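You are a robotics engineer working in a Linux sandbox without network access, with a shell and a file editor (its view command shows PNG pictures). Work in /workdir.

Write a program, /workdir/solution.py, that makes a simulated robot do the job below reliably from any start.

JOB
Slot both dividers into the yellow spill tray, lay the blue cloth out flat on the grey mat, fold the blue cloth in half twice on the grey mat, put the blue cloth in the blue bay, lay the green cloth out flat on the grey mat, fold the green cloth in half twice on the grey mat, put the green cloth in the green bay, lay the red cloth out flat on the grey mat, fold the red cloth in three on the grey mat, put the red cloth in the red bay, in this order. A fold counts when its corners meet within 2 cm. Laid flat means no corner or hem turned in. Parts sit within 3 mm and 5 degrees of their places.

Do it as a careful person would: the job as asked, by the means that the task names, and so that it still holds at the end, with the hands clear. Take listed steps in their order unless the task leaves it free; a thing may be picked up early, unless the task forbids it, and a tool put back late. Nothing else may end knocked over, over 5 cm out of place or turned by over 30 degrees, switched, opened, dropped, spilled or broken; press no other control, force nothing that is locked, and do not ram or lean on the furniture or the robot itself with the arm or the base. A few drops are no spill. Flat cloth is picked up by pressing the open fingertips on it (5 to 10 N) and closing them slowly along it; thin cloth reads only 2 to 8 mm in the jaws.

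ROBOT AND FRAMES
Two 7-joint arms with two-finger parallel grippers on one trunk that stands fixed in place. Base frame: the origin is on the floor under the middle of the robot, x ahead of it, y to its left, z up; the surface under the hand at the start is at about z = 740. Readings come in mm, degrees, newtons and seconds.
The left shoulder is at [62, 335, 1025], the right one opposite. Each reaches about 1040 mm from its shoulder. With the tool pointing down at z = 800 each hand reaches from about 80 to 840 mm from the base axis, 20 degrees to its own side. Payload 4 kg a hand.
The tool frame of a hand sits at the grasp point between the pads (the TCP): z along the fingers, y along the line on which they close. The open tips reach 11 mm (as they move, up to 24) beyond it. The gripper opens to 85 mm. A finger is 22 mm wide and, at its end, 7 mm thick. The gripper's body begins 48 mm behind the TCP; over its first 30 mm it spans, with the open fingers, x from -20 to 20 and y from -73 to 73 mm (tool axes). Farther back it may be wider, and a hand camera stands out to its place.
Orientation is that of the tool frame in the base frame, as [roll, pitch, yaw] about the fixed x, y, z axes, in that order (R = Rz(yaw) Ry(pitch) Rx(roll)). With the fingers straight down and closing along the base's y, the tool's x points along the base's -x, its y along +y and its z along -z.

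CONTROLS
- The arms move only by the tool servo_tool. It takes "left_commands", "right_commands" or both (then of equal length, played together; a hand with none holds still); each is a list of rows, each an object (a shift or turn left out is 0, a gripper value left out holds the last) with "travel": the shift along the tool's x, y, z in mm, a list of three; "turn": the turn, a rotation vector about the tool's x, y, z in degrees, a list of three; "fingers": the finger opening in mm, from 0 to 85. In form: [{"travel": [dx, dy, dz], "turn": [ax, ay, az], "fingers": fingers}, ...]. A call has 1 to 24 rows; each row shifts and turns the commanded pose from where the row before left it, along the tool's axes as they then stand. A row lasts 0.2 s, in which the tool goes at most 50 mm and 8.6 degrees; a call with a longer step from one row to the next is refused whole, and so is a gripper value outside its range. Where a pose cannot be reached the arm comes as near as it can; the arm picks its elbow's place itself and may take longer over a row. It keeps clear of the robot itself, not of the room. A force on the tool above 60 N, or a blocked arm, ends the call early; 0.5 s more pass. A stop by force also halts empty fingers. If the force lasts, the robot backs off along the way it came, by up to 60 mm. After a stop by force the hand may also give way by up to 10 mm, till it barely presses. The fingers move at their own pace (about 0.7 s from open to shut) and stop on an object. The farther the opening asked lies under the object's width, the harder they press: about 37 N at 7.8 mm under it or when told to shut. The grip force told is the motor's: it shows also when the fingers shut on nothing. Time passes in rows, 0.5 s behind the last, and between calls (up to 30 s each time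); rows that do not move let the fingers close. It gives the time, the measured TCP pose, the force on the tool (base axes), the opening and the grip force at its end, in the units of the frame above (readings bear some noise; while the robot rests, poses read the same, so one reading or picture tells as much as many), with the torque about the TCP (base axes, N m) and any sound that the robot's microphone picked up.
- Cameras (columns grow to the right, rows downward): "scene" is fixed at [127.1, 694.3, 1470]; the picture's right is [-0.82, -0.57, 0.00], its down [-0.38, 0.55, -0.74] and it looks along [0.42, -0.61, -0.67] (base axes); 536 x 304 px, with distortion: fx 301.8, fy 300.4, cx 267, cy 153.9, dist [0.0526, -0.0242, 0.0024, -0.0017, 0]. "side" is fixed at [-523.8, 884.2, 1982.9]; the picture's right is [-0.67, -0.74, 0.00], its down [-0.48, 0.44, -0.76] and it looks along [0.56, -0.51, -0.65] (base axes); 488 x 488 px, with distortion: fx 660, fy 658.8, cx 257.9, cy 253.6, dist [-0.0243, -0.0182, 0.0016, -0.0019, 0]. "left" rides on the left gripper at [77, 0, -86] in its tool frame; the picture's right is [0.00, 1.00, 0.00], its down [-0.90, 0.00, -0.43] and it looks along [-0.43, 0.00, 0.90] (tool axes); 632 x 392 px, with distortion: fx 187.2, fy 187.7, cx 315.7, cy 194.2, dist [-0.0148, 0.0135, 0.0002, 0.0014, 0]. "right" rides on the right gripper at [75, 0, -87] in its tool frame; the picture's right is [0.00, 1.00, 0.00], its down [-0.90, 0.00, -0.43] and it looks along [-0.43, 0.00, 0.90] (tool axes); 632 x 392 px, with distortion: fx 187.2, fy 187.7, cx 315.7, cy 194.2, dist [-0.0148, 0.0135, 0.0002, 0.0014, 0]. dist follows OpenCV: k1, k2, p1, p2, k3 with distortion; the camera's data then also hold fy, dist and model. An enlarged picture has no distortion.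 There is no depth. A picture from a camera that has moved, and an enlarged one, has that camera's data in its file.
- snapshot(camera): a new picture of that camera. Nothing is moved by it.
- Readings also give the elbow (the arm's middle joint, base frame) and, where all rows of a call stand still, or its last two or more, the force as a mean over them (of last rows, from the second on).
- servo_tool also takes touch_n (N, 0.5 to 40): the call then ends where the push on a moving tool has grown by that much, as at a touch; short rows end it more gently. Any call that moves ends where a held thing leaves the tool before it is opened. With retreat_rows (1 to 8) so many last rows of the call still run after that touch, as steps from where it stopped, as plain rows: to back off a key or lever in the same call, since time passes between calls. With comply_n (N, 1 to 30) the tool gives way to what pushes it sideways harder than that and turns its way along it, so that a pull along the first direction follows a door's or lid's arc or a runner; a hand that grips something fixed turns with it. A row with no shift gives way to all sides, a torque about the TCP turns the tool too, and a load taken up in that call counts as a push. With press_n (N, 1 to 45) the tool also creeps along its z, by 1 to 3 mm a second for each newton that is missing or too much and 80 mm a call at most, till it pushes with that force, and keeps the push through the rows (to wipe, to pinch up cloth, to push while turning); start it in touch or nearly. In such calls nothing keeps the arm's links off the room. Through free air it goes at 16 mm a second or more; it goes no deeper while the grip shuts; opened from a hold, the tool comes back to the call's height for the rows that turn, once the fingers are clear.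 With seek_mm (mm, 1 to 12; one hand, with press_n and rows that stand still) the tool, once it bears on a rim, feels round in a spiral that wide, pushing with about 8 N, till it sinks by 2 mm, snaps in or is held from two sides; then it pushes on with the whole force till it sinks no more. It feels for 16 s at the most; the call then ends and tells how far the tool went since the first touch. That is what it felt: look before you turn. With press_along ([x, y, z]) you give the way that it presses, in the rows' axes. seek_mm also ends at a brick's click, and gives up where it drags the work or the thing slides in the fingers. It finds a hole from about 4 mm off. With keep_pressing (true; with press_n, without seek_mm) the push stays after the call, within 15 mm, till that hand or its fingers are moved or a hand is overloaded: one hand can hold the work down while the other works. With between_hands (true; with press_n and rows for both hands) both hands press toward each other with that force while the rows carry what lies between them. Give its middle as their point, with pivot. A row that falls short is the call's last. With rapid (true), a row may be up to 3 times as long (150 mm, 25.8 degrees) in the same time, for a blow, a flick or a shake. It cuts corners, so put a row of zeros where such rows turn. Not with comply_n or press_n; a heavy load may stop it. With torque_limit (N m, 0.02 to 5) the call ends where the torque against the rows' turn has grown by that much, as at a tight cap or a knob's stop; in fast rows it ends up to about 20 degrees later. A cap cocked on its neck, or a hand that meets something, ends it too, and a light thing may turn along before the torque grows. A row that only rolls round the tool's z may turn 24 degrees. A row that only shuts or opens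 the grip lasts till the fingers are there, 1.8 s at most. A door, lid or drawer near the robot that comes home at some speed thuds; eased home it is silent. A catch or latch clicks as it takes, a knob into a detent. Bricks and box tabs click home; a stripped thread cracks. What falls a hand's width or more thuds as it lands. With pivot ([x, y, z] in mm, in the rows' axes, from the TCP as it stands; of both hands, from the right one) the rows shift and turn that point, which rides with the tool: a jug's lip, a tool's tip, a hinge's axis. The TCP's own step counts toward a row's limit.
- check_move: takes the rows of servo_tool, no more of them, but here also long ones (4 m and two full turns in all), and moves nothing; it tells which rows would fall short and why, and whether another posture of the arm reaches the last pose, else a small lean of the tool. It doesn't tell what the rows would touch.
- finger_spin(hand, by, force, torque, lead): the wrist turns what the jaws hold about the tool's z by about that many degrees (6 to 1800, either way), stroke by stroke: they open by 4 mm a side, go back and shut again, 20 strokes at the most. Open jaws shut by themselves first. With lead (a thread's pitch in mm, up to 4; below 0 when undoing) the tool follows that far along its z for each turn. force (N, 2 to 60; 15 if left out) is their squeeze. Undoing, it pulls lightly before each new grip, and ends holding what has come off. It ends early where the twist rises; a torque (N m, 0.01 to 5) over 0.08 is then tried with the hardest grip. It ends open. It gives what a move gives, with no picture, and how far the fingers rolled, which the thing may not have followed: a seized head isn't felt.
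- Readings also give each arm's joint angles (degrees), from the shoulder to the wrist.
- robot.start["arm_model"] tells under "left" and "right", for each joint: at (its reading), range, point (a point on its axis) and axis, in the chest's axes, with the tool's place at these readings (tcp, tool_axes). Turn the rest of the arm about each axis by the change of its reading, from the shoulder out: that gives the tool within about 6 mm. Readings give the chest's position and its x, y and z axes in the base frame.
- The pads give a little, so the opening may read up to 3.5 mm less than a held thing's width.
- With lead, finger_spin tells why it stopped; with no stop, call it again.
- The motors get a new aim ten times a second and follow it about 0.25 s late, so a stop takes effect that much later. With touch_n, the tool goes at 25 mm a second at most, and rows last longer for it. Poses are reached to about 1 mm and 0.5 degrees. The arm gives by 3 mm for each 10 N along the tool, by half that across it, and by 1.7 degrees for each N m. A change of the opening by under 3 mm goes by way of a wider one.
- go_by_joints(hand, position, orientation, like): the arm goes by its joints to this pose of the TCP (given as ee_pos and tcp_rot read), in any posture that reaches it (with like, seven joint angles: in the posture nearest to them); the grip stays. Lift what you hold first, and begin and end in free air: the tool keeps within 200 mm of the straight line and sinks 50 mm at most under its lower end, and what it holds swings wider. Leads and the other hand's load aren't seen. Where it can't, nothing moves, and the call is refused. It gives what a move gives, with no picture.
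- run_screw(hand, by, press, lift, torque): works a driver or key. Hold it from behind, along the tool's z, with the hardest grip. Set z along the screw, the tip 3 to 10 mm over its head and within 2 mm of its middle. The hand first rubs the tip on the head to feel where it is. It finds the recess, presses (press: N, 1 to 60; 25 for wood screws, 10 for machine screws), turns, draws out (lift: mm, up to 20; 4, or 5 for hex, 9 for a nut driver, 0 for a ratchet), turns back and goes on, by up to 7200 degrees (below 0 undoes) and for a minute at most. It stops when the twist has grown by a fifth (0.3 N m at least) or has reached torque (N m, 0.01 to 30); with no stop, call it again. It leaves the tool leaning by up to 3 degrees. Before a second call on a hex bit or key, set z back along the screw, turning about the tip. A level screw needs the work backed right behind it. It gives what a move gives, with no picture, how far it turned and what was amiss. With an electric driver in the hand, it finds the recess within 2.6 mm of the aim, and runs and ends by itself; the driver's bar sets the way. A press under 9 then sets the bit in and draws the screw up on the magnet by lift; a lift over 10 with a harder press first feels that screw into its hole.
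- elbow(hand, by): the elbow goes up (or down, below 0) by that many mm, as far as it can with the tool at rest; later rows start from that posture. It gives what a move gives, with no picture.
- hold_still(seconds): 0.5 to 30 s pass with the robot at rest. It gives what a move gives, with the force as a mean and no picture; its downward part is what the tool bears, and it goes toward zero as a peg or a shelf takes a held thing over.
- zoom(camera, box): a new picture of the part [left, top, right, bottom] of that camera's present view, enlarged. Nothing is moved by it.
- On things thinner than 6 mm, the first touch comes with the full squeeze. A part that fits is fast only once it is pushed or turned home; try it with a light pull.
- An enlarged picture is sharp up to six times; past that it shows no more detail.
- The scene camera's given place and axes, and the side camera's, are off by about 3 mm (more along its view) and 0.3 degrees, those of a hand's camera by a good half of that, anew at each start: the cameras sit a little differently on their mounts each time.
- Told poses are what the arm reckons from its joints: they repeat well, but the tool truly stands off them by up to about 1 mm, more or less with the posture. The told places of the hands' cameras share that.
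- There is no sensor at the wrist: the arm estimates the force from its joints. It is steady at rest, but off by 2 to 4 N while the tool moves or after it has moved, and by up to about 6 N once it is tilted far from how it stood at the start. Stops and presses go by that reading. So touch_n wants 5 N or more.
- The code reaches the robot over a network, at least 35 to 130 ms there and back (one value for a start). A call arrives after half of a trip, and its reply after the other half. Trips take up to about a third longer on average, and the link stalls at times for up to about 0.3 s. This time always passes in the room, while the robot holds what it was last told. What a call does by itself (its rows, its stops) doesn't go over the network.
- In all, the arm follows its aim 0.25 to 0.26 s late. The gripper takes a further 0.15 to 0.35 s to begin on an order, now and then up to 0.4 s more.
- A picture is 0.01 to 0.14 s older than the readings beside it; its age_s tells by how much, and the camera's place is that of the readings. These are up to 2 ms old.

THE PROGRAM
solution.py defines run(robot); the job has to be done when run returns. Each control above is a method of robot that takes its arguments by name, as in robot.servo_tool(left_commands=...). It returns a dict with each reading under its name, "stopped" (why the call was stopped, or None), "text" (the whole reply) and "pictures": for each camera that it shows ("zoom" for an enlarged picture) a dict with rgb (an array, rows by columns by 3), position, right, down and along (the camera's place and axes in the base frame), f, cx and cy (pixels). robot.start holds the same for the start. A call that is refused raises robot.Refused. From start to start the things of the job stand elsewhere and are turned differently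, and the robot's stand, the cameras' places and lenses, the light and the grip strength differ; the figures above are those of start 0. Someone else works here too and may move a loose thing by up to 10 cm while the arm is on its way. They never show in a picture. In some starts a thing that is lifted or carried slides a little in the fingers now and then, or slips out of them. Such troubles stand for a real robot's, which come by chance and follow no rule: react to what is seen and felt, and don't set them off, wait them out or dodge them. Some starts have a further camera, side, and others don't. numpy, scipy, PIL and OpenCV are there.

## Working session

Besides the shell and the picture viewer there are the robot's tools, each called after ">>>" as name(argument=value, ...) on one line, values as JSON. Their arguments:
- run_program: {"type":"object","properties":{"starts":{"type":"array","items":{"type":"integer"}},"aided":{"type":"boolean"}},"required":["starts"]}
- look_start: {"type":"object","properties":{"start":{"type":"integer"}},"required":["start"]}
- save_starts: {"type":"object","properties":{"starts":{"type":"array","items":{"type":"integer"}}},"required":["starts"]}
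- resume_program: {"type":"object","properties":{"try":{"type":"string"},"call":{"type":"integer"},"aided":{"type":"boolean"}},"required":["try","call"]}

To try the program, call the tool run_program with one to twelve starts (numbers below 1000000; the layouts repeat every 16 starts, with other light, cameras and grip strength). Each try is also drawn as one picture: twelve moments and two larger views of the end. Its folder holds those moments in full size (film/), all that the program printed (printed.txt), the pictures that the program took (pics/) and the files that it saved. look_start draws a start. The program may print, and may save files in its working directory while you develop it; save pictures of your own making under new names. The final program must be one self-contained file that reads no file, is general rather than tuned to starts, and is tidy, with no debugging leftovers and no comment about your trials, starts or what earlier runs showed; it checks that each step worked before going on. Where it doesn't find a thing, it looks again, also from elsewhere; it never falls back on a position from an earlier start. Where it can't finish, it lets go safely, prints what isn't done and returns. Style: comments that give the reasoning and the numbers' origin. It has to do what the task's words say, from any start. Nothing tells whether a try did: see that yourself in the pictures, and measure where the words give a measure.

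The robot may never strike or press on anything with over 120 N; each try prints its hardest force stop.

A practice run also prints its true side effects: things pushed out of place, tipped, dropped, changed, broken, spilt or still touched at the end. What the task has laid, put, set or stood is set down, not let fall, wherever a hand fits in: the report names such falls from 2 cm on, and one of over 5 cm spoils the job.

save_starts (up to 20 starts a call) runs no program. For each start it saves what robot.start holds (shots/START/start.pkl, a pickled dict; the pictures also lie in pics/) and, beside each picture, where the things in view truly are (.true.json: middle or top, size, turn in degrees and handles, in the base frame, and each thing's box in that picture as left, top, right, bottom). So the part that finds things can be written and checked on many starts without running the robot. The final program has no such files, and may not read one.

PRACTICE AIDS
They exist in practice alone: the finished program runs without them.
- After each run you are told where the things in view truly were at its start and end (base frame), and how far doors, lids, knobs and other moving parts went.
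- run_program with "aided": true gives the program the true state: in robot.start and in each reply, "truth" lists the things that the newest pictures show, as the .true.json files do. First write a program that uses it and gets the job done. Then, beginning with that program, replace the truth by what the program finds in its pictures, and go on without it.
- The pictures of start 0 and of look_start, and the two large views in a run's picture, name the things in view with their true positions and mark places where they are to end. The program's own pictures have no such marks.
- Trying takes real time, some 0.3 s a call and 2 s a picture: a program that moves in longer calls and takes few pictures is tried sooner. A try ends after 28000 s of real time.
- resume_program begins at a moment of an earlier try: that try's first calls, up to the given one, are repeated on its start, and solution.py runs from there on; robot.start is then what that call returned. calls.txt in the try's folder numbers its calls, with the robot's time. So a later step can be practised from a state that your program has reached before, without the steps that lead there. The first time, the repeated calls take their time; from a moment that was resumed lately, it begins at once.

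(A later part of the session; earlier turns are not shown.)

```bash
cd /workdir && wc -l dev/*.py
```

```text
   317 dev/a_core.py
   149 dev/b_cloth_see.py
   125 dev/base.py
   124 dev/c_room.py
   160 dev/c_see.py
   415 dev/d_cloth.py
    14 dev/data.py
    29 dev/dbg.py
   146 dev/e_div.py
    32 dev/fake.py
    14 dev/k.py
    37 dev/kin.py
    14 dev/mont.py
   304 dev/old2_d_cloth.py
   370 dev/old3_d_cloth.py
   247 dev/old_d_cloth.py
    24 dev/old_halve.py
    23 dev/ops.py
     8 dev/pairs.py
     6 dev/pick.py
    29 dev/show.py
    20 dev/trace.py
    15 dev/vis.py
    40 dev/x1.py
    12 dev/x10.py
    16 dev/x11.py
    14 dev/x12.py
     9 dev/x13.py
    52 dev/x14.py
     7 dev/x15.py
    13 dev/x16.py
    38 dev/x2.py
    34 dev/x3.py
    35 dev/x4.py
    60 dev/x5.py
    14 dev/x6.py
    13 dev/x7.py
    22 dev/x8.py
    26 dev/x9.py
    20 dev/xdiv.py
    25 dev/xlib.py
   104 dev/xroom.py
    18 dev/xtrial.py
  3194 total
```

```bash
cd /workdir && cat dev/d_cloth.py
```

```text
# ---------------------------------------------------------------- handling cloth

P = dict(tol=14., tries=2, short2=7., short3=5., stow_bite=38., stow_held=32., bite=38., held=32., side1=14., side2=22., tilt=3., force=7., apex=0.75, spread_tilt=4., pin=13., slant=30.)


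def tip_pose(point, z, rot):
    """The pose with the shut fingertips over the point and their lowest edge at height z."""
    return vec(point, z + 11 * abs(rot[2, 0]) + 7 * abs(rot[2, 1])) - TIP * rot[:, 2], rot


class Grip:
    """A pinch: the open jaws come down with their middle at `first` and shut at `point`, along
    `inward`. With a tilt, the finger on the side away from `inward` is the lower one."""

    def __init__(self, first, point, inward, width, tilt=0., lean_cost=0.5):
        self.first, self.point, self.inward, self.width = first, point, inward, width
        self.tilt, self.lean_cost = tilt, lean_cost


def pleat(point, across):
    """Both fingers on the cloth. The crease that this leaves runs into the cloth and lies down again."""
    return Grip(point, point, across, 38.)


def hem_grip(edge, inward, pinned=False, bite=None, lean_cost=0.5):
    """A pinch square to an edge, with the outer finger on the table beside it. The plain one draws
    the top layer toward the edge. In the pinned one the inner finger stays put while the outer
    one shoves all layers into the jaws, and the rest of the cloth lies still."""
    bite = bite or P['bite']
    first = edge + (bite - 8) / 2 * inward
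    return Grip(first, edge + bite * inward if pinned else first, inward, bite + 8, P['tilt'] if pinned else 2., lean_cost)


class Cloth:
    def __init__(self, rig, room, colour):
        self.rig, self.room, self.colour, self.size = rig, room, colour, vec(CLOTHS[colour])
        self.mat, self.z = room.mat, MAT_TOP
        self.place = self.held = None
        self.ahead = X

    # -- looking

    def view(self, place, radius, height):
        """The outline, if the cloth lies about there and is wholly in view."""
        rig = self.rig
        for _ in range(3):
            centre = vec(place, MAT_TOP + height)
            self.room.present('left', rig.view_pose('left', centre, 400, 0))
            shape = find_cloth(rig.close_up('left', ring(centre, radius, MAT_TOP)), self.colour, centre, self.mat, self.room.over_tray)
            if shape is None:
                break
            self.place = place = (shape.outline.min(0) + shape.outline.max(0)) / 2
            if shape.whole:
                return shape
            radius = max(radius + 40, 195)
        return None

    def look(self, radius=195., height=1.):
        known = [] if self.place is None else [self.place]
        spots = self.room.search(lambda pic: spot_cloth(pic, self.colour, self.room.over_tray), self.mat + vec(150, 230))
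        for place in itertools.chain(known, spots):
            shape = self.view(place, radius, height)
            if shape is not None:
                return shape
        raise Trouble('the %s cloth is not to be seen' % self.colour)

    # -- planning and doing one move of the cloth

    def ways(self, hand, grip, track):
        """All ways in which the hand can take the grip and follow the track of (place, height over
        the mat, swing about the vertical): a list of (cost, poses, bodies)."""
        rig, found = self.rig, []
        # The hand leans only about the closing line, so that both fingers touch.
        for side, lean in itertools.product((90, -90), (0, 8, -8, 16, -16, 24, -24, 32, -32)):
            spin = heading(grip.inward) + side
            rot = tipped(grip.tilt, heading(grip.inward)) @ hand_down(spin, lean, spin)
            poses, cost, swung = [tip_pose(grip.point, self.z, rot)], grip.lean_cost * abs(lean), 0
            bodies = [body(rig.chain[hand], *poses[0])]
            for xy, height, swing, *slant in track:
                if bodies[-1] is None:
                    break
                turned = (tipped(*slant) if slant else np.eye(3)) @ turn_about(UP, swing) @ rot
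                for extra in (0, 8, -8, 16, -16, 24, -24):
                    pose = tip_pose(xy, self.z + height, tipped(extra, rig.outward(hand, xy)) @ turned)
                    spheres = body(rig.chain[hand], *pose)
                    if spheres is not None:
                        break
                # The wrist must not have to go round the other way, which would wring the cloth.
                wrung = abs(rig.tilt_and_spin(hand, *pose)[3] - rig.tilt_and_spin(hand, *poses[-1])[3] - swing + swung) > 120
                poses.append(pose)
                bodies.append(None if wrung else spheres)
                cost, swung = cost + 0.15 * abs(extra), swing
            if bodies[-1] is not None:
                found.append((cost, poses, bodies))
        return found

    def plan(self, choices):
        """The best of the choices, each (cost, {hand: (grip, track)}, anything), as
        ({hand: (grip, poses)}, anything); or None."""
        best, least = None, np.inf
        for cost, jobs, note in sorted(choices, key=lambda c: c[0]):
            if cost >= least:
                break
            for ways in itertools.product(*(self.ways(h, *job) for h, job in jobs.items())):
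                total = cost + sum(w[0] for w in ways)
                if total >= least:
                    continue
                room = min(map(clearance, ways[0][2], ways[1][2])) if len(ways) == 2 else 50
                total += max(30 - room, 0)
                if room > 15 and total < least:
                    best, least = ({h: (jobs[h][0], w[1]) for h, w in zip(jobs, ways)}, note), total
        return best

    def work_jaws(self, jobs, start, end, shifts, force):
        """With the fingertips pressed on the cloth, go from one opening to another while the hands shift."""
        rig = self.rig
        # The push must have built up before the fingers begin to move.
        rig.play({h: [{'fingers': float(start[h])}] * 8 for h in jobs}, press_n=force)
        for _ in range(4):
            left = {h: (end - rig.gap(h)) / (end - start[h]) for h in jobs}
            count = max(int(max(abs(end - rig.gap(h)) for h in jobs) // 4), 1)
            rows = {h: [{'fingers': float(f), 'travel': (rig.rot(h).T @ vec(shifts[h], 0) * left[h] / count).tolist()}
                        for f in np.linspace(min(rig.gap(h), 85), end, count + 1)[1:]] * any(map(norm, shifts.values())) + [{'fingers': float(end)}]
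                    for h in jobs}
            # A call may end early where cloth slips about between the fingers.
            if not rig.play(rows, press_n=force):
                return

    def pinch(self, jobs):
        rig = self.rig
        widths = {h: grip.width for h, (grip, _) in jobs.items()}
        shoves = {h: grip.point - grip.first for h, (grip, _) in jobs.items()}
        firsts = {h: (poses[0][0] - vec(shoves[h], -1), poses[0][1]) for h, (_, poses) in jobs.items()}
        if self.room.approach(firsts, widths):
            self.work_jaws(jobs, widths, 0, shoves, P['force'])
            # Empty jaws read 0.1 mm or less, a single hem 1.6 or more.
            if all(rig.gap(h) > 0.5 for h in jobs):
                return True
            rig.set_fingers(jobs, 30)
        rig.move({h: (rig.pos(h) + 70 * UP, None) for h in jobs})
        return False

    def carry(self, jobs, step):
        """Follow the tracks to their ends even if a hand loses its hold, so that nothing is let fall."""
        self.rig.follow({h: poses[1:] for h, (_, poses) in jobs.items()}, step)

    def spread(self, rots, points, aheads, layers):
        """Turn out the hem that lies ahead of each point: one finger pins the cloth there while
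        the jaws open, and the other one goes forward, low over the cloth."""
        rig, ways = self.rig, {}
        for h, rot in rots.items():
            level = unit(vec(-normal(aheads[h]), 0) * (rot[:2, 2] @ -normal(aheads[h])) + rot[2, 2] * UP)
            closing = vec(aheads[h], 0) * np.sign(rot[:2, 1] @ aheads[h])
            rot = tipped(P['spread_tilt'], heading(aheads[h])) @ np.column_stack([np.cross(closing, level), closing, level])
            ways[h] = [tip_pose(points[h], self.z + 2 * layers + z, rot) for z in (30, 1)]
        rig.move({h: way[0] for h, way in ways.items()})
        rig.set_fingers(ways, 0)
        rig.move({h: way[1] for h, way in ways.items()}, step=25)
        self.work_jaws(ways, dict.fromkeys(ways, 0), 52, {h: 26 * aheads[h] for h in ways}, 5.)
        rig.move({h: (rig.pos(h) + 70 * UP, None) for h in ways})

    def let_go(self, jobs, ahead, layers):
        """Let the held hem fall forward and spread it, since it keeps the crease of the pinch."""
        rig = self.rig
        tips = {h: (rig.pos(h) + TIP * rig.rot(h)[:, 2])[:2] for h in jobs}
        rig.move({h: (rig.pos(h) + vec(12 * ahead, 0), None) for h in jobs}, step=3, fingers=28)
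        rig.move({h: (rig.pos(h) + 28 * UP, None) for h in jobs})
        self.spread({h: rig.rot(h) for h in jobs}, {h: tips[h] - P['pin'] * ahead for h in jobs}, dict.fromkeys(jobs, ahead), layers)

    # -- laying out

    def drag_out(self, point, across):
        """Lift the cloth by one place till it hangs free, and trail it across the mat."""
        x, choices = np.clip(self.mat[0], 400, 450), []
        for turned, (hand, side) in itertools.product((0, 45, -45, 90), (('left', 1), ('right', -1))):
            grip = pleat(point, along(heading(across) + turned))
            swing = wrap(-heading(grip.inward), 180)
            path = ((330, norm(self.size)), (20, 90), (-120, 8)) if side > 0 else ((-190, norm(self.size) + 10), (60, 100), (200, 8))
            track = [(point, 150, 0)] + [(vec(x, self.mat[1] + y), z, swing) for y, z in path]
            choices.append((abs(turned) / 2 + 40 * (side < 0), {hand: (grip, track)}, None))
        plan = self.plan(choices)
        if plan is None:
            return False
        if self.pinch(plan[0]):
            self.carry(plan[0], 42)
            hand = next(iter(plan[0]))
            self.rig.set_fingers([hand], 40)
            self.rig.move({hand: (self.rig.pos(hand) + 75 * UP, None)})
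            self.place, self.held = self.mat + 45 * Y, self.rig.pos(hand)[:2]
        return True

    def lay(self, grips, spacing, hem):
        """Lift the cloth by two places of a hem, the first at a corner and the second `spacing` mm
        along it, and trail it onto the mat. `hem` is the hem's length if both are at corners.
        The cloth is turned over by this, so that the pinched hem ends on top, where it can be spread."""
        choices, e = [], unit(grips[1].point - grips[0].point)
        inward = normal(e) * np.sign(normal(e) @ (grips[0].inward + grips[1].inward))
        for (ahead, cost), order, turns in itertools.product(((-Y, 0), (X, 8), (-X, 16)), (HANDS, HANDS[::-1]), (0, 1)):
            swing = wrap(heading(ahead) - heading(inward))
            swing -= turns * 360 * np.sign(swing)
            # The mat is longer along y, and so the cloth is to lie.
            wide, deep = self.size[::-1] if ahead[0] else self.size
            if abs(swing) > 190 or (hem and hem != wide):
                continue
            onward = turn_about(UP, swing)[:2, :2] @ e
            first = self.mat - (spacing if hem else wide - 28) / 2 * onward
            hang = (self.size.sum() - hem if hem else np.hypot(self.size.max(), self.size.max() - spacing)) - 25
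            back, end = (185 if ahead[0] else 240), deep / 2 - P['held']
            jobs, middle = {}, (grips[0].point + grips[1].point) / 2
            for h, grip, line in zip(order, grips, (first, first + spacing * onward)):
                # Half way to the mat, the hem has made half of its swing.
                halfway = (middle + first + spacing / 2 * onward - back * ahead) / 2 + turn_about(UP, swing / 2)[:2, :2] @ (grip.point - middle)
                twist = wrap(heading(inward) - heading(grip.inward))
                jobs[h] = grip, [(grip.point, 140, 0), (halfway, hang + 30, (swing + twist) / 2)] + [
                    (line + s * ahead, z, swing + twist) for s, z in (
                        (-back, hang + 30), (20 - back, hang - 5), (end - 70, 50), (end - 30, 20), (end, 5))]
            choices.append((0.1 * abs(swing) + cost * (2 if self.size[0] != self.size[1] else 1), jobs, ahead))
        plan = self.plan(choices)
        if plan is None:
            return False
        if self.pinch(plan[0]):
            self.carry(plan[0], 42)
            self.let_go(*plan, 1)
            self.place, self.ahead = self.mat, plan[1]
        return True

    def hem_length(self, length):
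        return self.size[np.abs(self.size - length).argmin()]

    def hems(self, shape):
        """The pairs of grips on a hem that the outline offers: (merit, grips, spacing, hem)."""
        found, count = [], len(shape.outline)
        if shape.area > 0.85 * self.size.prod():
            for k in range(4):
                a, b = shape.quad[k], shape.quad[(k + 1) % 4]
                e, hem = unit(b - a), self.hem_length(shape.sides[k] + 6)
                beside = np.abs((shape.outline - a) @ normal(e)) < 5
                flaws = shape.missing[k] + shape.missing[(k + 1) % 4] + abs(shape.sides[k] - hem) + 100 * np.mean(shape.shadow[beside])
                points = [shape.outline[np.linalg.norm(shape.outline - p, axis=1).argmin()] for p in (a + 15 * e, b - 15 * e)]
                found.append((450 - 4 * flaws, [hem_grip(p, normal(e)) for p in points], norm(points[0] - points[1]), hem))
        own = [c for c in shape.corners if c['doubt'] < 1.8]
        for corner, way in itertools.product(own, (-1, 1)):
            def grips(distance):
                at = (corner['index'] + way * np.array([14, int(distance)])) % count
                line = shape.outline[shape.span(corner['index'], 14 * way, int(distance) * way)]
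                return [hem_grip(shape.outline[i], shape.inward[i]) for i in at], np.linalg.norm(np.diff(line[::12], axis=0), axis=1).mean() * len(line) / 12
            for other in own:
                distance = (other['index'] - corner['index']) * way % count
                hem = self.hem_length(distance + 6)
                if abs(distance - hem) < 24 and corner['hems'][way] > distance - 25:
                    found.append((420 - 70 * (corner['doubt'] + other['doubt']), *grips(distance - 14), hem))
            for distance in range(min(corner['hems'][way] - 10, 235), 100, -30):
                found.append((distance + 50 - 100 * max(corner['doubt'], 0.6), *grips(distance), None))
        return sorted(found, key=lambda f: -f[0])

    def flaws(self, shape):
        """By how many mm the outline departs from the flat cloth's: (along its sides, at each corner)."""
        quad = shape.edge(X)
        sides = np.linalg.norm(np.roll(quad, -1, 0) - quad, axis=1)
        return np.abs(sides - self.size[[1, 0, 1, 0]]).max(), shape.missing

    def on_mat(self, shape):
        return (np.abs(shape.outline - self.mat) < MAT / 2 + 2).all()

    def smooth(self, spots):
        """Spread each of the (corner, outward) with the hand that is nearer."""
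        for corner, out in spots:
            grip = pleat(corner - 50 * out, out)
            plan = self.plan([(abs(self.rig.chain[h].shoulder[1] - corner[1]) / 20, {h: (grip, [(corner - 24 * out, 5, 0)])}, h) for h in HANDS])
            if plan:
                hand = plan[1]
                pos, rot = plan[0][hand][1][0]
                if self.room.approach({hand: (pos + 35 * UP, rot)}, {hand: 0}):
                    self.spread({hand: rot}, {hand: grip.point}, {hand: out}, 1)

    def lay_flat(self):
        smoothed, dragged = False, False
        for _ in range(12):
            shape = self.look()
            sides, corners = self.flaws(shape)
            if sides < 18 and self.on_mat(shape) and shape.area > 0.92 * self.size.prod():
                if sides < 15 and corners.max() < (10 if smoothed else 6):
                    return shape
                if not smoothed:
                    self.smooth([(q, unit(q - shape.centre)) for q, m in zip(shape.quad, corners) if m > 5])
                    smoothed = True
                    continue
            smoothed = False
            if dragged:
                # What hung lowest is a corner of the cloth's own, and what was held is bunched up.
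                for corner in shape.corners:
                    distance = norm(corner['tip'] - self.held)
                    corner['doubt'] *= 0.5 if distance > 0.82 * norm(self.size) else 2 if distance < 50 else 1
            # Dragging by one corner again and again rolls the cloth up, so after it any hem will do.
            hems = [h for h in self.hems(shape) if h[0] > (-50 if dragged else 50)]
            dragged = not any(self.lay(*h[1:]) for h in hems[:8])
            if dragged:
                for corner in sorted(shape.corners, key=lambda c: c['doubt']):
                    way = max((-1, 1), key=corner['hems'].get)
                    at = (corner['index'] + 48 * way) % len(shape.outline)
                    if self.drag_out(shape.outline[at] + 14 * shape.inward[at], normal(shape.inward[at])):
                        break
        raise Trouble('the %s cloth does not lie flat' % self.colour)

    # -- folding and stowing

    def fold(self, a, b, to_a, to_b, layers, double=None):
        """Take the edge a-b (the cloth lies to its left) over to to_a-to_b, where `layers` will then lie."""
        e, to_e = unit(b - a), unit(to_b - to_a)
        swing, reach = wrap(heading(to_e) - heading(e)), norm(to_a + to_b - a - b) / 2
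        spread = norm(b - a) / 2 - (P['side1'] if double is None else P['side2'])
        jobs = []
        for offset in (-spread, spread):
            edge = (a + b) / 2 + offset * e
            # Of two layers, a leaning finger lets the lower hem slip through; at the crease (far side) that does no harm.
            grip = hem_grip(edge, normal(e), True, lean_cost=3 if double is not None and offset * e @ double > 0 else 0.5)
            end = (to_a + to_b) / 2 + offset * to_e - P['held'] * normal(to_e)
            low = 2 * layers + 4
            jobs.append((grip, [(grip.point + share * (end - grip.point), z, swing * share)
                                for share, z in ((0.08, 30), (0.5, P['apex'] * reach / 2), (0.9, low + 22), (1, low))]))
        plan = self.plan([(0, dict(zip(order, jobs)), normal(to_e)) for order in (HANDS, HANDS[::-1])])
        if plan is None or not self.pinch(plan[0]):
            return False
        self.carry(plan[0], 25)
        self.let_go(*plan, layers)
        return True

    def iron(self, a, b, layers):
        """Press the crease a-b (the cloth lies to its left) sharp with the open fingertips, so that the layers keep their places."""
        e, rig = unit(b - a), self.rig
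        points = [p + 7 * normal(e) for p in ([(a + b) / 2] if norm(b - a) < 200 else [a + 58 * e, b - 58 * e])]
        for point in points:
            grip = Grip(point, point, e, 80.)
            plan = self.plan([(norm(rig.pos(h)[:2] - point) / 20, {h: (grip, [])}, h) for h in HANDS])
            if plan:
                hand = plan[1]
                pos, rot = plan[0][hand][1][0]
                # Opened this wide, the fingers are 10 mm shorter.
                if self.room.approach({hand: (pos + (2 * layers - 5) * UP, rot)}, {hand: grip.width}):
                    rig.set_fingers([hand], *[grip.width] * 8, press_n=12)
                rig.move({hand: (rig.pos(hand) + 70 * UP, None)})

    def fold_edge(self, shape, side, depth, layers, open_side=None):
        """Lay the edge that faces `side` so deep inside the opposite one. Returns the new outline, or None if it hasn't the due size."""
        for _ in range(3):
            a, b, c, d = shape.edge(side)
            folded = self.fold(a, b, d + depth * unit(a - d), c + depth * unit(b - c), layers, open_side)
            shape = self.look(170, layers + 1)
            if folded:
                due = vec(norm(b - a), (norm(d - a) + depth) / 2)
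                return shape if np.abs(shape.extent(side) - due).max() < P['tol'] else None
        return None

    def fold_in_four(self, shape):
        first = self.ahead
        shape = self.fold_edge(shape, first, 0, 2)
        # One of the two creases is to face the tray, and the packet to lie abreast of its bay.
        second = -Y if first[0] else -X * np.sign(self.room.labels[self.colour][0])
        return shape and self.fold_edge(shape, second, P['short2'], 4, -first)

    def fold_in_three(self, shape):
        shape = self.fold_edge(shape, -Y, self.size[1] / 3 + P['short3'], 2)
        return shape and self.fold_edge(shape, Y, 0, 3)

    def slide_in(self, shape):
        """Draw the packet by the middle of its crease over the tray's wall into the bay behind it."""
        room, (a, b, _, d) = self.room, shape.edge(-Y)
        grip = hem_grip((a + b) / 2, normal(unit(b - a)), True, bite=P['stow_bite'], lean_cost=3)
        (x, y), back, wall = room.labels[self.colour], room.tray[2] + 90, TRAY[1] / 2
        end, swing = y - norm(d - a) / 2 + P['stow_held'], wrap(back - heading(grip.inward))
        track = [(grip.point, 12, 0)] + [(room.in_tray(vec(x, y)), z, swing, slant, back) for y, z, slant in (
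            (wall + 45, 40, 10), (wall + 10, 52, P['slant']), (wall - 40, 52, P['slant']), (end - 6, 42, P['slant'] / 2), (end - 6, 20, 0), (end, 12, 0))]
        return self.deliver([(0, {'right': (grip, track)}, None)])

    def lower_in(self, shape):
        """Lift the strip by one end and trail it along its bay, the same side up."""
        choices, bay = [], self.room.in_tray(self.room.labels[self.colour])
        for side, way in itertools.product((X, -X), (1, -1)):
            a, b, _, d = shape.edge(side)
            inward, length, ahead = normal(unit(b - a)), norm(d - a), way * along(self.room.tray[2])
            grip = hem_grip((a + b) / 2, inward, True, lean_cost=3)
            hang, floor, swing = length - P['held'], FLOOR - MAT_TOP, wrap(heading(ahead) - heading(-inward))
            end, tail = bay + (length / 2 - P['held'] + 5) * ahead, bay - (length / 2 + 8) * ahead
            track = [(grip.point + 0.3 * hang * inward, 0.7 * hang, 0), (grip.point + 0.8 * hang * inward, hang + 65, 0),
                     (tail, hang + 65, swing), (tail, floor + hang + 5, swing)]
            track += [(end - hang * s * ahead, floor + 8 + hang * z, swing) for s, z in ((0.75, 0.85), (0.3, 0.4), (0, 0))]
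            choices.append((0.1 * abs(swing), {'right': (grip, track)}, None))
        return self.deliver(choices)

    def deliver(self, choices):
        plan = self.plan(choices)
        if plan is None or not self.pinch(plan[0]):
            return False
        self.carry(plan[0], 25)
        self.rig.set_fingers(plan[0], 30)
        self.rig.move({'right': (self.rig.pos('right') + 90 * UP, None)}, step=30)
        return True

    def seen_in_bay(self):
        rig, room = self.rig, self.room
        centre = vec(room.in_tray(room.labels[self.colour]), FLOOR + 6)
        room.present('right', rig.view_pose('right', centre, 360, 0))
        return find_cloth(rig.close_up('right', ring(centre, 170, FLOOR)), self.colour, centre, self.mat)

    def put_away(self):
        square = self.size[0] == self.size[1]
        for _ in range(P['tries']):
            shape = (self.fold_in_four if square else self.fold_in_three)(self.lay_flat())
            for _ in range(3 * bool(shape)):
                if (self.slide_in if square else self.lower_in)(shape):
                    return self.seen_in_bay()
                shape = self.look(170, 5)
        raise Trouble('the %s cloth is not folded' % self.colour)
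```

```bash
cd /workdir && cat dev/a_core.py
```

```text
import itertools

import numpy as np
import cv2
from scipy import ndimage, optimize
from scipy.spatial.transform import Rotation

HANDS = ('left', 'right')
X, Y, UP = np.array([1., 0.]), np.array([0., 1.]), np.array([0., 0., 1.])
TABLE = 740.
MAT, MAT_TOP = np.array([300., 330.]), TABLE + 1
TRAY, FLOOR, RIM = np.array([346., 308.]), TABLE + 4, TABLE + 34
THICK, HIGH = 4., 40.
CLOTHS = {'blue': (260, 260), 'green': (260, 260), 'red': (260, 300)}
TIP = 24.  # The shut fingertips end this far beyond the TCP.


class Trouble(Exception):
    """A step has failed; the text tells which."""


# ---------------------------------------------------------------- geometry

def vec(*parts):
    return np.hstack(parts).astype(float)


def unit(v):
    return np.asarray(v, float) / max(np.linalg.norm(v), 1e-9)


def norm(v):
    return float(np.linalg.norm(v))


def heading(v):
    return float(np.degrees(np.arctan2(v[1], v[0])))


def along(degrees):
    return vec(np.cos(np.radians(degrees)), np.sin(np.radians(degrees)))


def normal(v):
    return vec(-v[1], v[0])


def wrap(degrees, period=360.):
    return (degrees + period / 2) % period - period / 2


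def turn_about(axis, degrees):
    return Rotation.from_rotvec(unit(axis) * np.radians(degrees)).as_matrix()


def tipped(lean, toward):
    """The turn that tips downward fingers by `lean` degrees toward the heading `toward`."""
    return turn_about(vec(-normal(along(toward)), 0), lean)


def hand_down(camera_side, lean=0., toward=0.):
    """Fingers down, with the hand camera (the tool's x) on the side of the given heading."""
    return tipped(lean, toward) @ turn_about(UP, camera_side) @ np.diag([1., -1., -1.])


def ring(centre, radius, z):
    return np.array([vec(centre[:2] + radius * along(a), z) for a in range(0, 360, 15)])


# ---------------------------------------------------------------- cameras

def project(pic, points):
    """Pixels of base-frame points; points behind the camera land far outside the picture."""
    d = np.asarray(points, float) - pic['position']
    depth = np.maximum(d @ pic['along'], 1e-3)
    x, y = np.clip(d @ pic['right'] / depth, -3, 3), np.clip(d @ pic['down'] / depth, -3, 3)
    if pic.get('dist') is not None:
        k1, k2, p1, p2, k3 = pic['dist']
        r2 = x * x + y * y
        gain = 1 + np.minimum(r2, 4) * (k1 + np.minimum(r2, 4) * (k2 + np.minimum(r2, 4) * k3))
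        x, y = (x * gain + 2 * p1 * x * y + p2 * (r2 + 2 * x * x),
                y * gain + p1 * (r2 + 2 * y * y) + 2 * p2 * x * y)
    return np.stack([pic['f'] * x + pic['cx'], pic.get('fy', pic['f']) * y + pic['cy']], -1)


def sample(pic, points, image=None):
    """The picture's values at base-frame points (a grid of them), and which of them are in view."""
    image = pic['rgb'] if image is None else image
    uv = project(pic, points).astype(np.float32)
    seen = (uv[..., 0] >= 0) & (uv[..., 0] <= image.shape[1] - 1) & (uv[..., 1] >= 0) & (uv[..., 1] <= image.shape[0] - 1)
    return cv2.remap(image, uv[..., 0], uv[..., 1], cv2.INTER_LINEAR, borderMode=cv2.BORDER_REPLICATE), seen


class Plan:
    """A picture redrawn as a map of the level plane at height z: columns along x, rows along y."""

    def __init__(self, pic, low, high, z, cell):
        self.pic, self.low, self.z, self.cell = pic, vec(low), z, cell
        x, y = np.meshgrid(np.arange(low[0], high[0], cell), np.arange(low[1], high[1], cell))
        self.xy = np.stack([x, y], -1)
        self.rgb, self.seen = sample(pic, np.dstack([x, y, np.full_like(x, z)]))

    def map(self, image):
        """An image that was made from the picture, redrawn likewise."""
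        return sample(self.pic, np.dstack([self.xy, np.full(self.seen.shape, self.z)]), image)[0]

    def to_mm(self, pixels):
        return self.low + np.asarray(pixels, float) * self.cell

    def to_px(self, points):
        return (np.asarray(points, float)[..., :2] - self.low) / self.cell


# ---------------------------------------------------------------- arms

class Chain:
    """The arm model of robot.start, to choose poses that the arm reaches with its elbow up."""

    def __init__(self, start, hand):
        model = start['arm_model'][hand]
        chest, axes = vec(start['chest position']), np.array(start['chest axes']).T
        self.at = vec(model['at'])
        self.points = np.array(model['point']) @ axes.T + chest
        self.axes = np.array([unit(axes @ a) for a in model['axis']])
        self.tcp, self.rot = axes @ model['tcp'] + chest, axes @ np.array(model['tool_axes']).T
        self.shoulder = self.points[0][:2]

    def forward(self, joints):
        turns = Rotation.from_rotvec(self.axes * np.radians(joints - self.at)[:, None]).as_matrix()
        rot, shift, points, axes = np.eye(3), np.zeros(3), [], []
        for point, axis, turn in zip(self.points, self.axes, turns):
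            points.append(rot @ point + shift)
            axes.append(rot @ axis)
            shift = shift + rot @ (point - turn @ point)
            rot = rot @ turn
        return rot @ self.tcp + shift, rot @ self.rot, np.array(points), np.array(axes)

    def solve(self, pos, rot):
        """Joint angles with the upper arm unrolled (elbow straight up), or None if out of easy reach."""
        joints = vec(0, 30, 0, 80, 0, 70, 0)
        for _ in range(50):
            at, turned, points, axes = self.forward(joints)
            error = vec(pos - at, 200 * Rotation.from_matrix(rot @ turned.T).as_rotvec())
            if norm(error) < 0.5:
                joints = wrap(joints)
                # Some ten degrees inside the ranges, and 20 from a stretched elbow.
                easy = 20 < joints[3] < 138 and abs(joints[4]) < 150 and abs(joints[5]) < 110 and abs(joints[6]) < 155
                return joints if easy else None
            jacobian = np.vstack([np.cross(axes, at - points).T, 200 * axes.T])
            jacobian[:, 2] = 0
            step = jacobian.T @ np.linalg.solve(jacobian @ jacobian.T + 25 * np.eye(6), error)
            joints = joints + np.degrees(step * min(1, 0.4 / max(np.abs(step).max(), 1e-9)))
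        return None


def body(chain, pos, rot):
    """The forearm, hand and camera at a pose, as spheres (x, y, z, radius), or None if out of easy reach."""
    joints = chain.solve(pos, rot)
    if joints is None:
        return None
    points = chain.forward(joints)[2]
    links = np.vstack([np.linspace(points[3], points[5], 6), np.linspace(points[5], points[6], 4)])
    hand = np.array([[0, 0, 5, 18], [0, 30, -40, 24], [0, -30, -40, 24], [0, 0, -90, 42], [76, 25, -100, 28], [76, -25, -100, 28]])
    return np.vstack([np.c_[links, np.full(len(links), 50)], np.c_[pos + hand[:, :3] @ rot.T, hand[:, 3]]])


def clearance(a, b):
    return float((np.linalg.norm(a[:, None, :3] - b[:, :3], axis=2) - a[:, 3:] - b[:, 3]).min())


class Rig:
    """The robot, moved by poses in the base frame."""

    def __init__(self, robot):
        self.robot, self.reply = robot, robot.start
        self.chain = {h: Chain(robot.start, h) for h in HANDS}
        self.mount = {}
        self.trim = {h: np.zeros(3) for h in HANDS}  # How far each camera truly sits from its told place, in tool axes.
        for h in HANDS:
            pic, rot = robot.start['pictures'][h], self.rot(h)
            self.mount[h] = dict(pic, position=rot.T @ (pic['position'] - self.pos(h)),
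                                 **{k: rot.T @ pic[k] for k in ('right', 'down', 'along')})

    def call(self, control, **arguments):
        reply = getattr(self.robot, control)(**arguments)
        if 'left_ee_pos' in reply:
            self.reply = reply
        return reply

    def pos(self, hand):
        return vec(self.reply[hand + '_ee_pos'])

    def rot(self, hand):
        return Rotation.from_euler('xyz', self.reply[hand + '_tcp_rot'], degrees=True).as_matrix()

    def gap(self, hand):
        return self.reply[hand + '_finger_gap']

    def force(self, hand):
        return vec(self.reply[hand + '_contact_force'])

    def outward(self, hand, point):
        """Heading from the shoulder to the point. With the camera on that side the wrist roll is mid-range."""
        return heading(point[:2] - self.chain[hand].shoulder)

    def reaches(self, hand, pos, rot):
        return self.chain[hand].solve(pos, rot) is not None

    def reset_posture(self, hand, pos, rot):
        try:
            self.call('go_by_joints', hand=hand, position=pos.tolist(), like=self.chain[hand].solve(pos, rot).tolist(),
                      orientation=Rotation.from_matrix(rot).as_euler('xyz', degrees=True).tolist())
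        except self.robot.Refused:
            self.move({hand: (pos, rot)})

    def tilt_and_spin(self, hand, pos, rot):
        """An orientation as a tilt of the fingers and a spin about the vertical. The spin is counted
        round the middle of the wrist's range, so that a turn never passes the wrist's end stop."""
        axis = np.cross(-UP, rot[:, 2])
        tilt = unit(axis) * np.arctan2(norm(axis), -rot[2, 2])
        spin = heading(Rotation.from_rotvec(-tilt).apply(rot[:, 0]))
        middle = self.outward(hand, pos - 300 * rot[:, 2])
        return vec(tilt, middle + wrap(spin - middle))

    def move(self, ways, step=48., fingers=None, **options):
        """Move one hand or both together through lists of poses (position, orientation; None keeps
        it), at most `step` mm a row. Returns why the move was stopped, or None."""
        ways = {h: w if isinstance(w, list) else [w] for h, w in ways.items()}
        states = {h: [vec(self.pos(h), self.tilt_and_spin(h, self.pos(h), self.rot(h)))] for h in ways}
        for k in range(max(len(w) for w in ways.values())):
            goals, count = {}, 1
            for h, way in ways.items():
                pos, rot = way[min(k, len(way) - 1)]
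                last = states[h][-1]
                goals[h] = vec(last[:3] if pos is None else pos,
                               last[3:] if rot is None else self.tilt_and_spin(h, last[:3] if pos is None else pos, rot))
                change = goals[h] - last
                # A row may turn 8.6 degrees.
                turn = np.hypot(np.degrees(norm(change[3:6])), change[6])
                count = max(count, int(np.ceil(norm(change[:3]) / step - 1e-6)), int(np.ceil(turn / 8.)))
            for h in ways:
                states[h] += list(np.linspace(states[h][-1], goals[h], count + 1)[1:])
        rows = {}
        for h, track in states.items():
            rots = [Rotation.from_rotvec(s[3:6]).as_matrix() @ hand_down(s[6]) for s in track]
            rows[h] = [{'travel': (r0.T @ (s1 - s0)[:3]).tolist(),
                        'turn': Rotation.from_matrix(r0.T @ r1).as_rotvec(degrees=True).tolist()}
                       for s0, s1, r0, r1 in zip(track, track[1:], rots, rots[1:])]
            opening = fingers.get(h) if isinstance(fingers, dict) else fingers
            if opening is not None:
                rows[h][0]['fingers'] = float(opening)
        return self.play(rows, **options)

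    def follow(self, ways, step):
        """Like move, but after a stop the hands go on from the leg on which they stand."""
        for _ in range(3):
            hand = next(iter(ways))
            points = np.array([self.pos(hand)] + [pos for pos, _ in ways[hand]])
            if not self.move(ways, step):
                return
            detours = (np.linalg.norm(points[:-1] - self.pos(hand), axis=1) + np.linalg.norm(points[1:] - self.pos(hand), axis=1)
                       - np.linalg.norm(np.diff(points, axis=0), axis=1))
            ways = {h: way[int(detours.argmin()):] for h, way in ways.items()}

    def play(self, rows, **options):
        for first in range(0, len(next(iter(rows.values()))), 24):
            self.call('servo_tool', **{h + '_commands': r[first:first + 24] for h, r in rows.items()}, **options)
            if self.reply['stopped']:
                return self.reply['stopped']
        return None

    def set_fingers(self, hands, *openings, **options):
        return self.play({h: [{'fingers': float(w)} for w in openings] for h in hands}, **options)

    def camera(self, hand, pos=None, rot=None):
        """The hand camera's data with the tool at the given pose, or as it stands."""
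        pos, rot = (self.pos(hand), self.rot(hand)) if pos is None else (pos, rot)
        mount = self.mount[hand]
        return dict(mount, position=pos + rot @ mount['position'], **{k: rot @ mount[k] for k in ('right', 'down', 'along')})

    def wide_view(self, hand):
        """The part of the hand camera's picture that lies above the fingers."""
        pic = self.call('snapshot', camera=hand)['pictures'][hand]
        return dict(pic, rgb=pic['rgb'][:int(pic['cy']) + 8])

    def close_up(self, hand, points):
        """An enlarged picture of the hand's camera that takes in the points."""
        cam = self.camera(hand)
        size = vec(cam['rgb'].shape[1::-1])
        uv = project(cam, points)
        # An enlargement is sharp up to six times.
        half = np.minimum(np.maximum(np.ptp(uv, axis=0), size / 6), size) / 2
        middle = np.clip((uv.min(0) + uv.max(0)) / 2, half, size - half)
        box = np.round(vec(middle - half, middle + half)).astype(int).tolist()
        pic = self.call('zoom', camera=hand, box=box)['pictures']['zoom']
        return dict(pic, position=pic['position'] + self.rot(hand) @ self.trim[hand])

    def view_pose(self, hand, point, distance, camera_side=None):
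        """A pose that shows the point clear of the fingers, as nearly from above as the reach allows."""
        out = self.outward(hand, point)
        for lean in (0, 8, 16, 24, 32, 40, 48):
            rot = hand_down(out if camera_side is None else camera_side, lean, out)
            # Above the fingers the picture spans from 0.37 ahead of the tool's z to 0.59 behind it, per unit of distance.
            pos = point - rot @ (distance * unit([-0.11, 0, 1]) + self.mount[hand]['position'])
            if self.reaches(hand, pos, rot):
                return pos, rot
        raise Trouble('no view of a thing at %s' % np.round(point))

    def side_view(self, hand, point, toward, elevation, distance):
        """A pose that shows the point from the side, looking along the heading `toward`."""
        sight = vec(np.cos(np.radians(elevation)) * along(toward), -np.sin(np.radians(elevation)))
        for side, lean in ((toward, 95), (toward, 85), (toward, 75), (toward + 180, 60), (toward + 180, 70)):
            rot = hand_down(side, lean - elevation, toward)
            pos = point - distance * sight - rot @ self.mount[hand]['position']
            if self.reaches(hand, pos, rot):
                return pos, rot
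        raise Trouble('no view of a thing at %s' % np.round(point))
```

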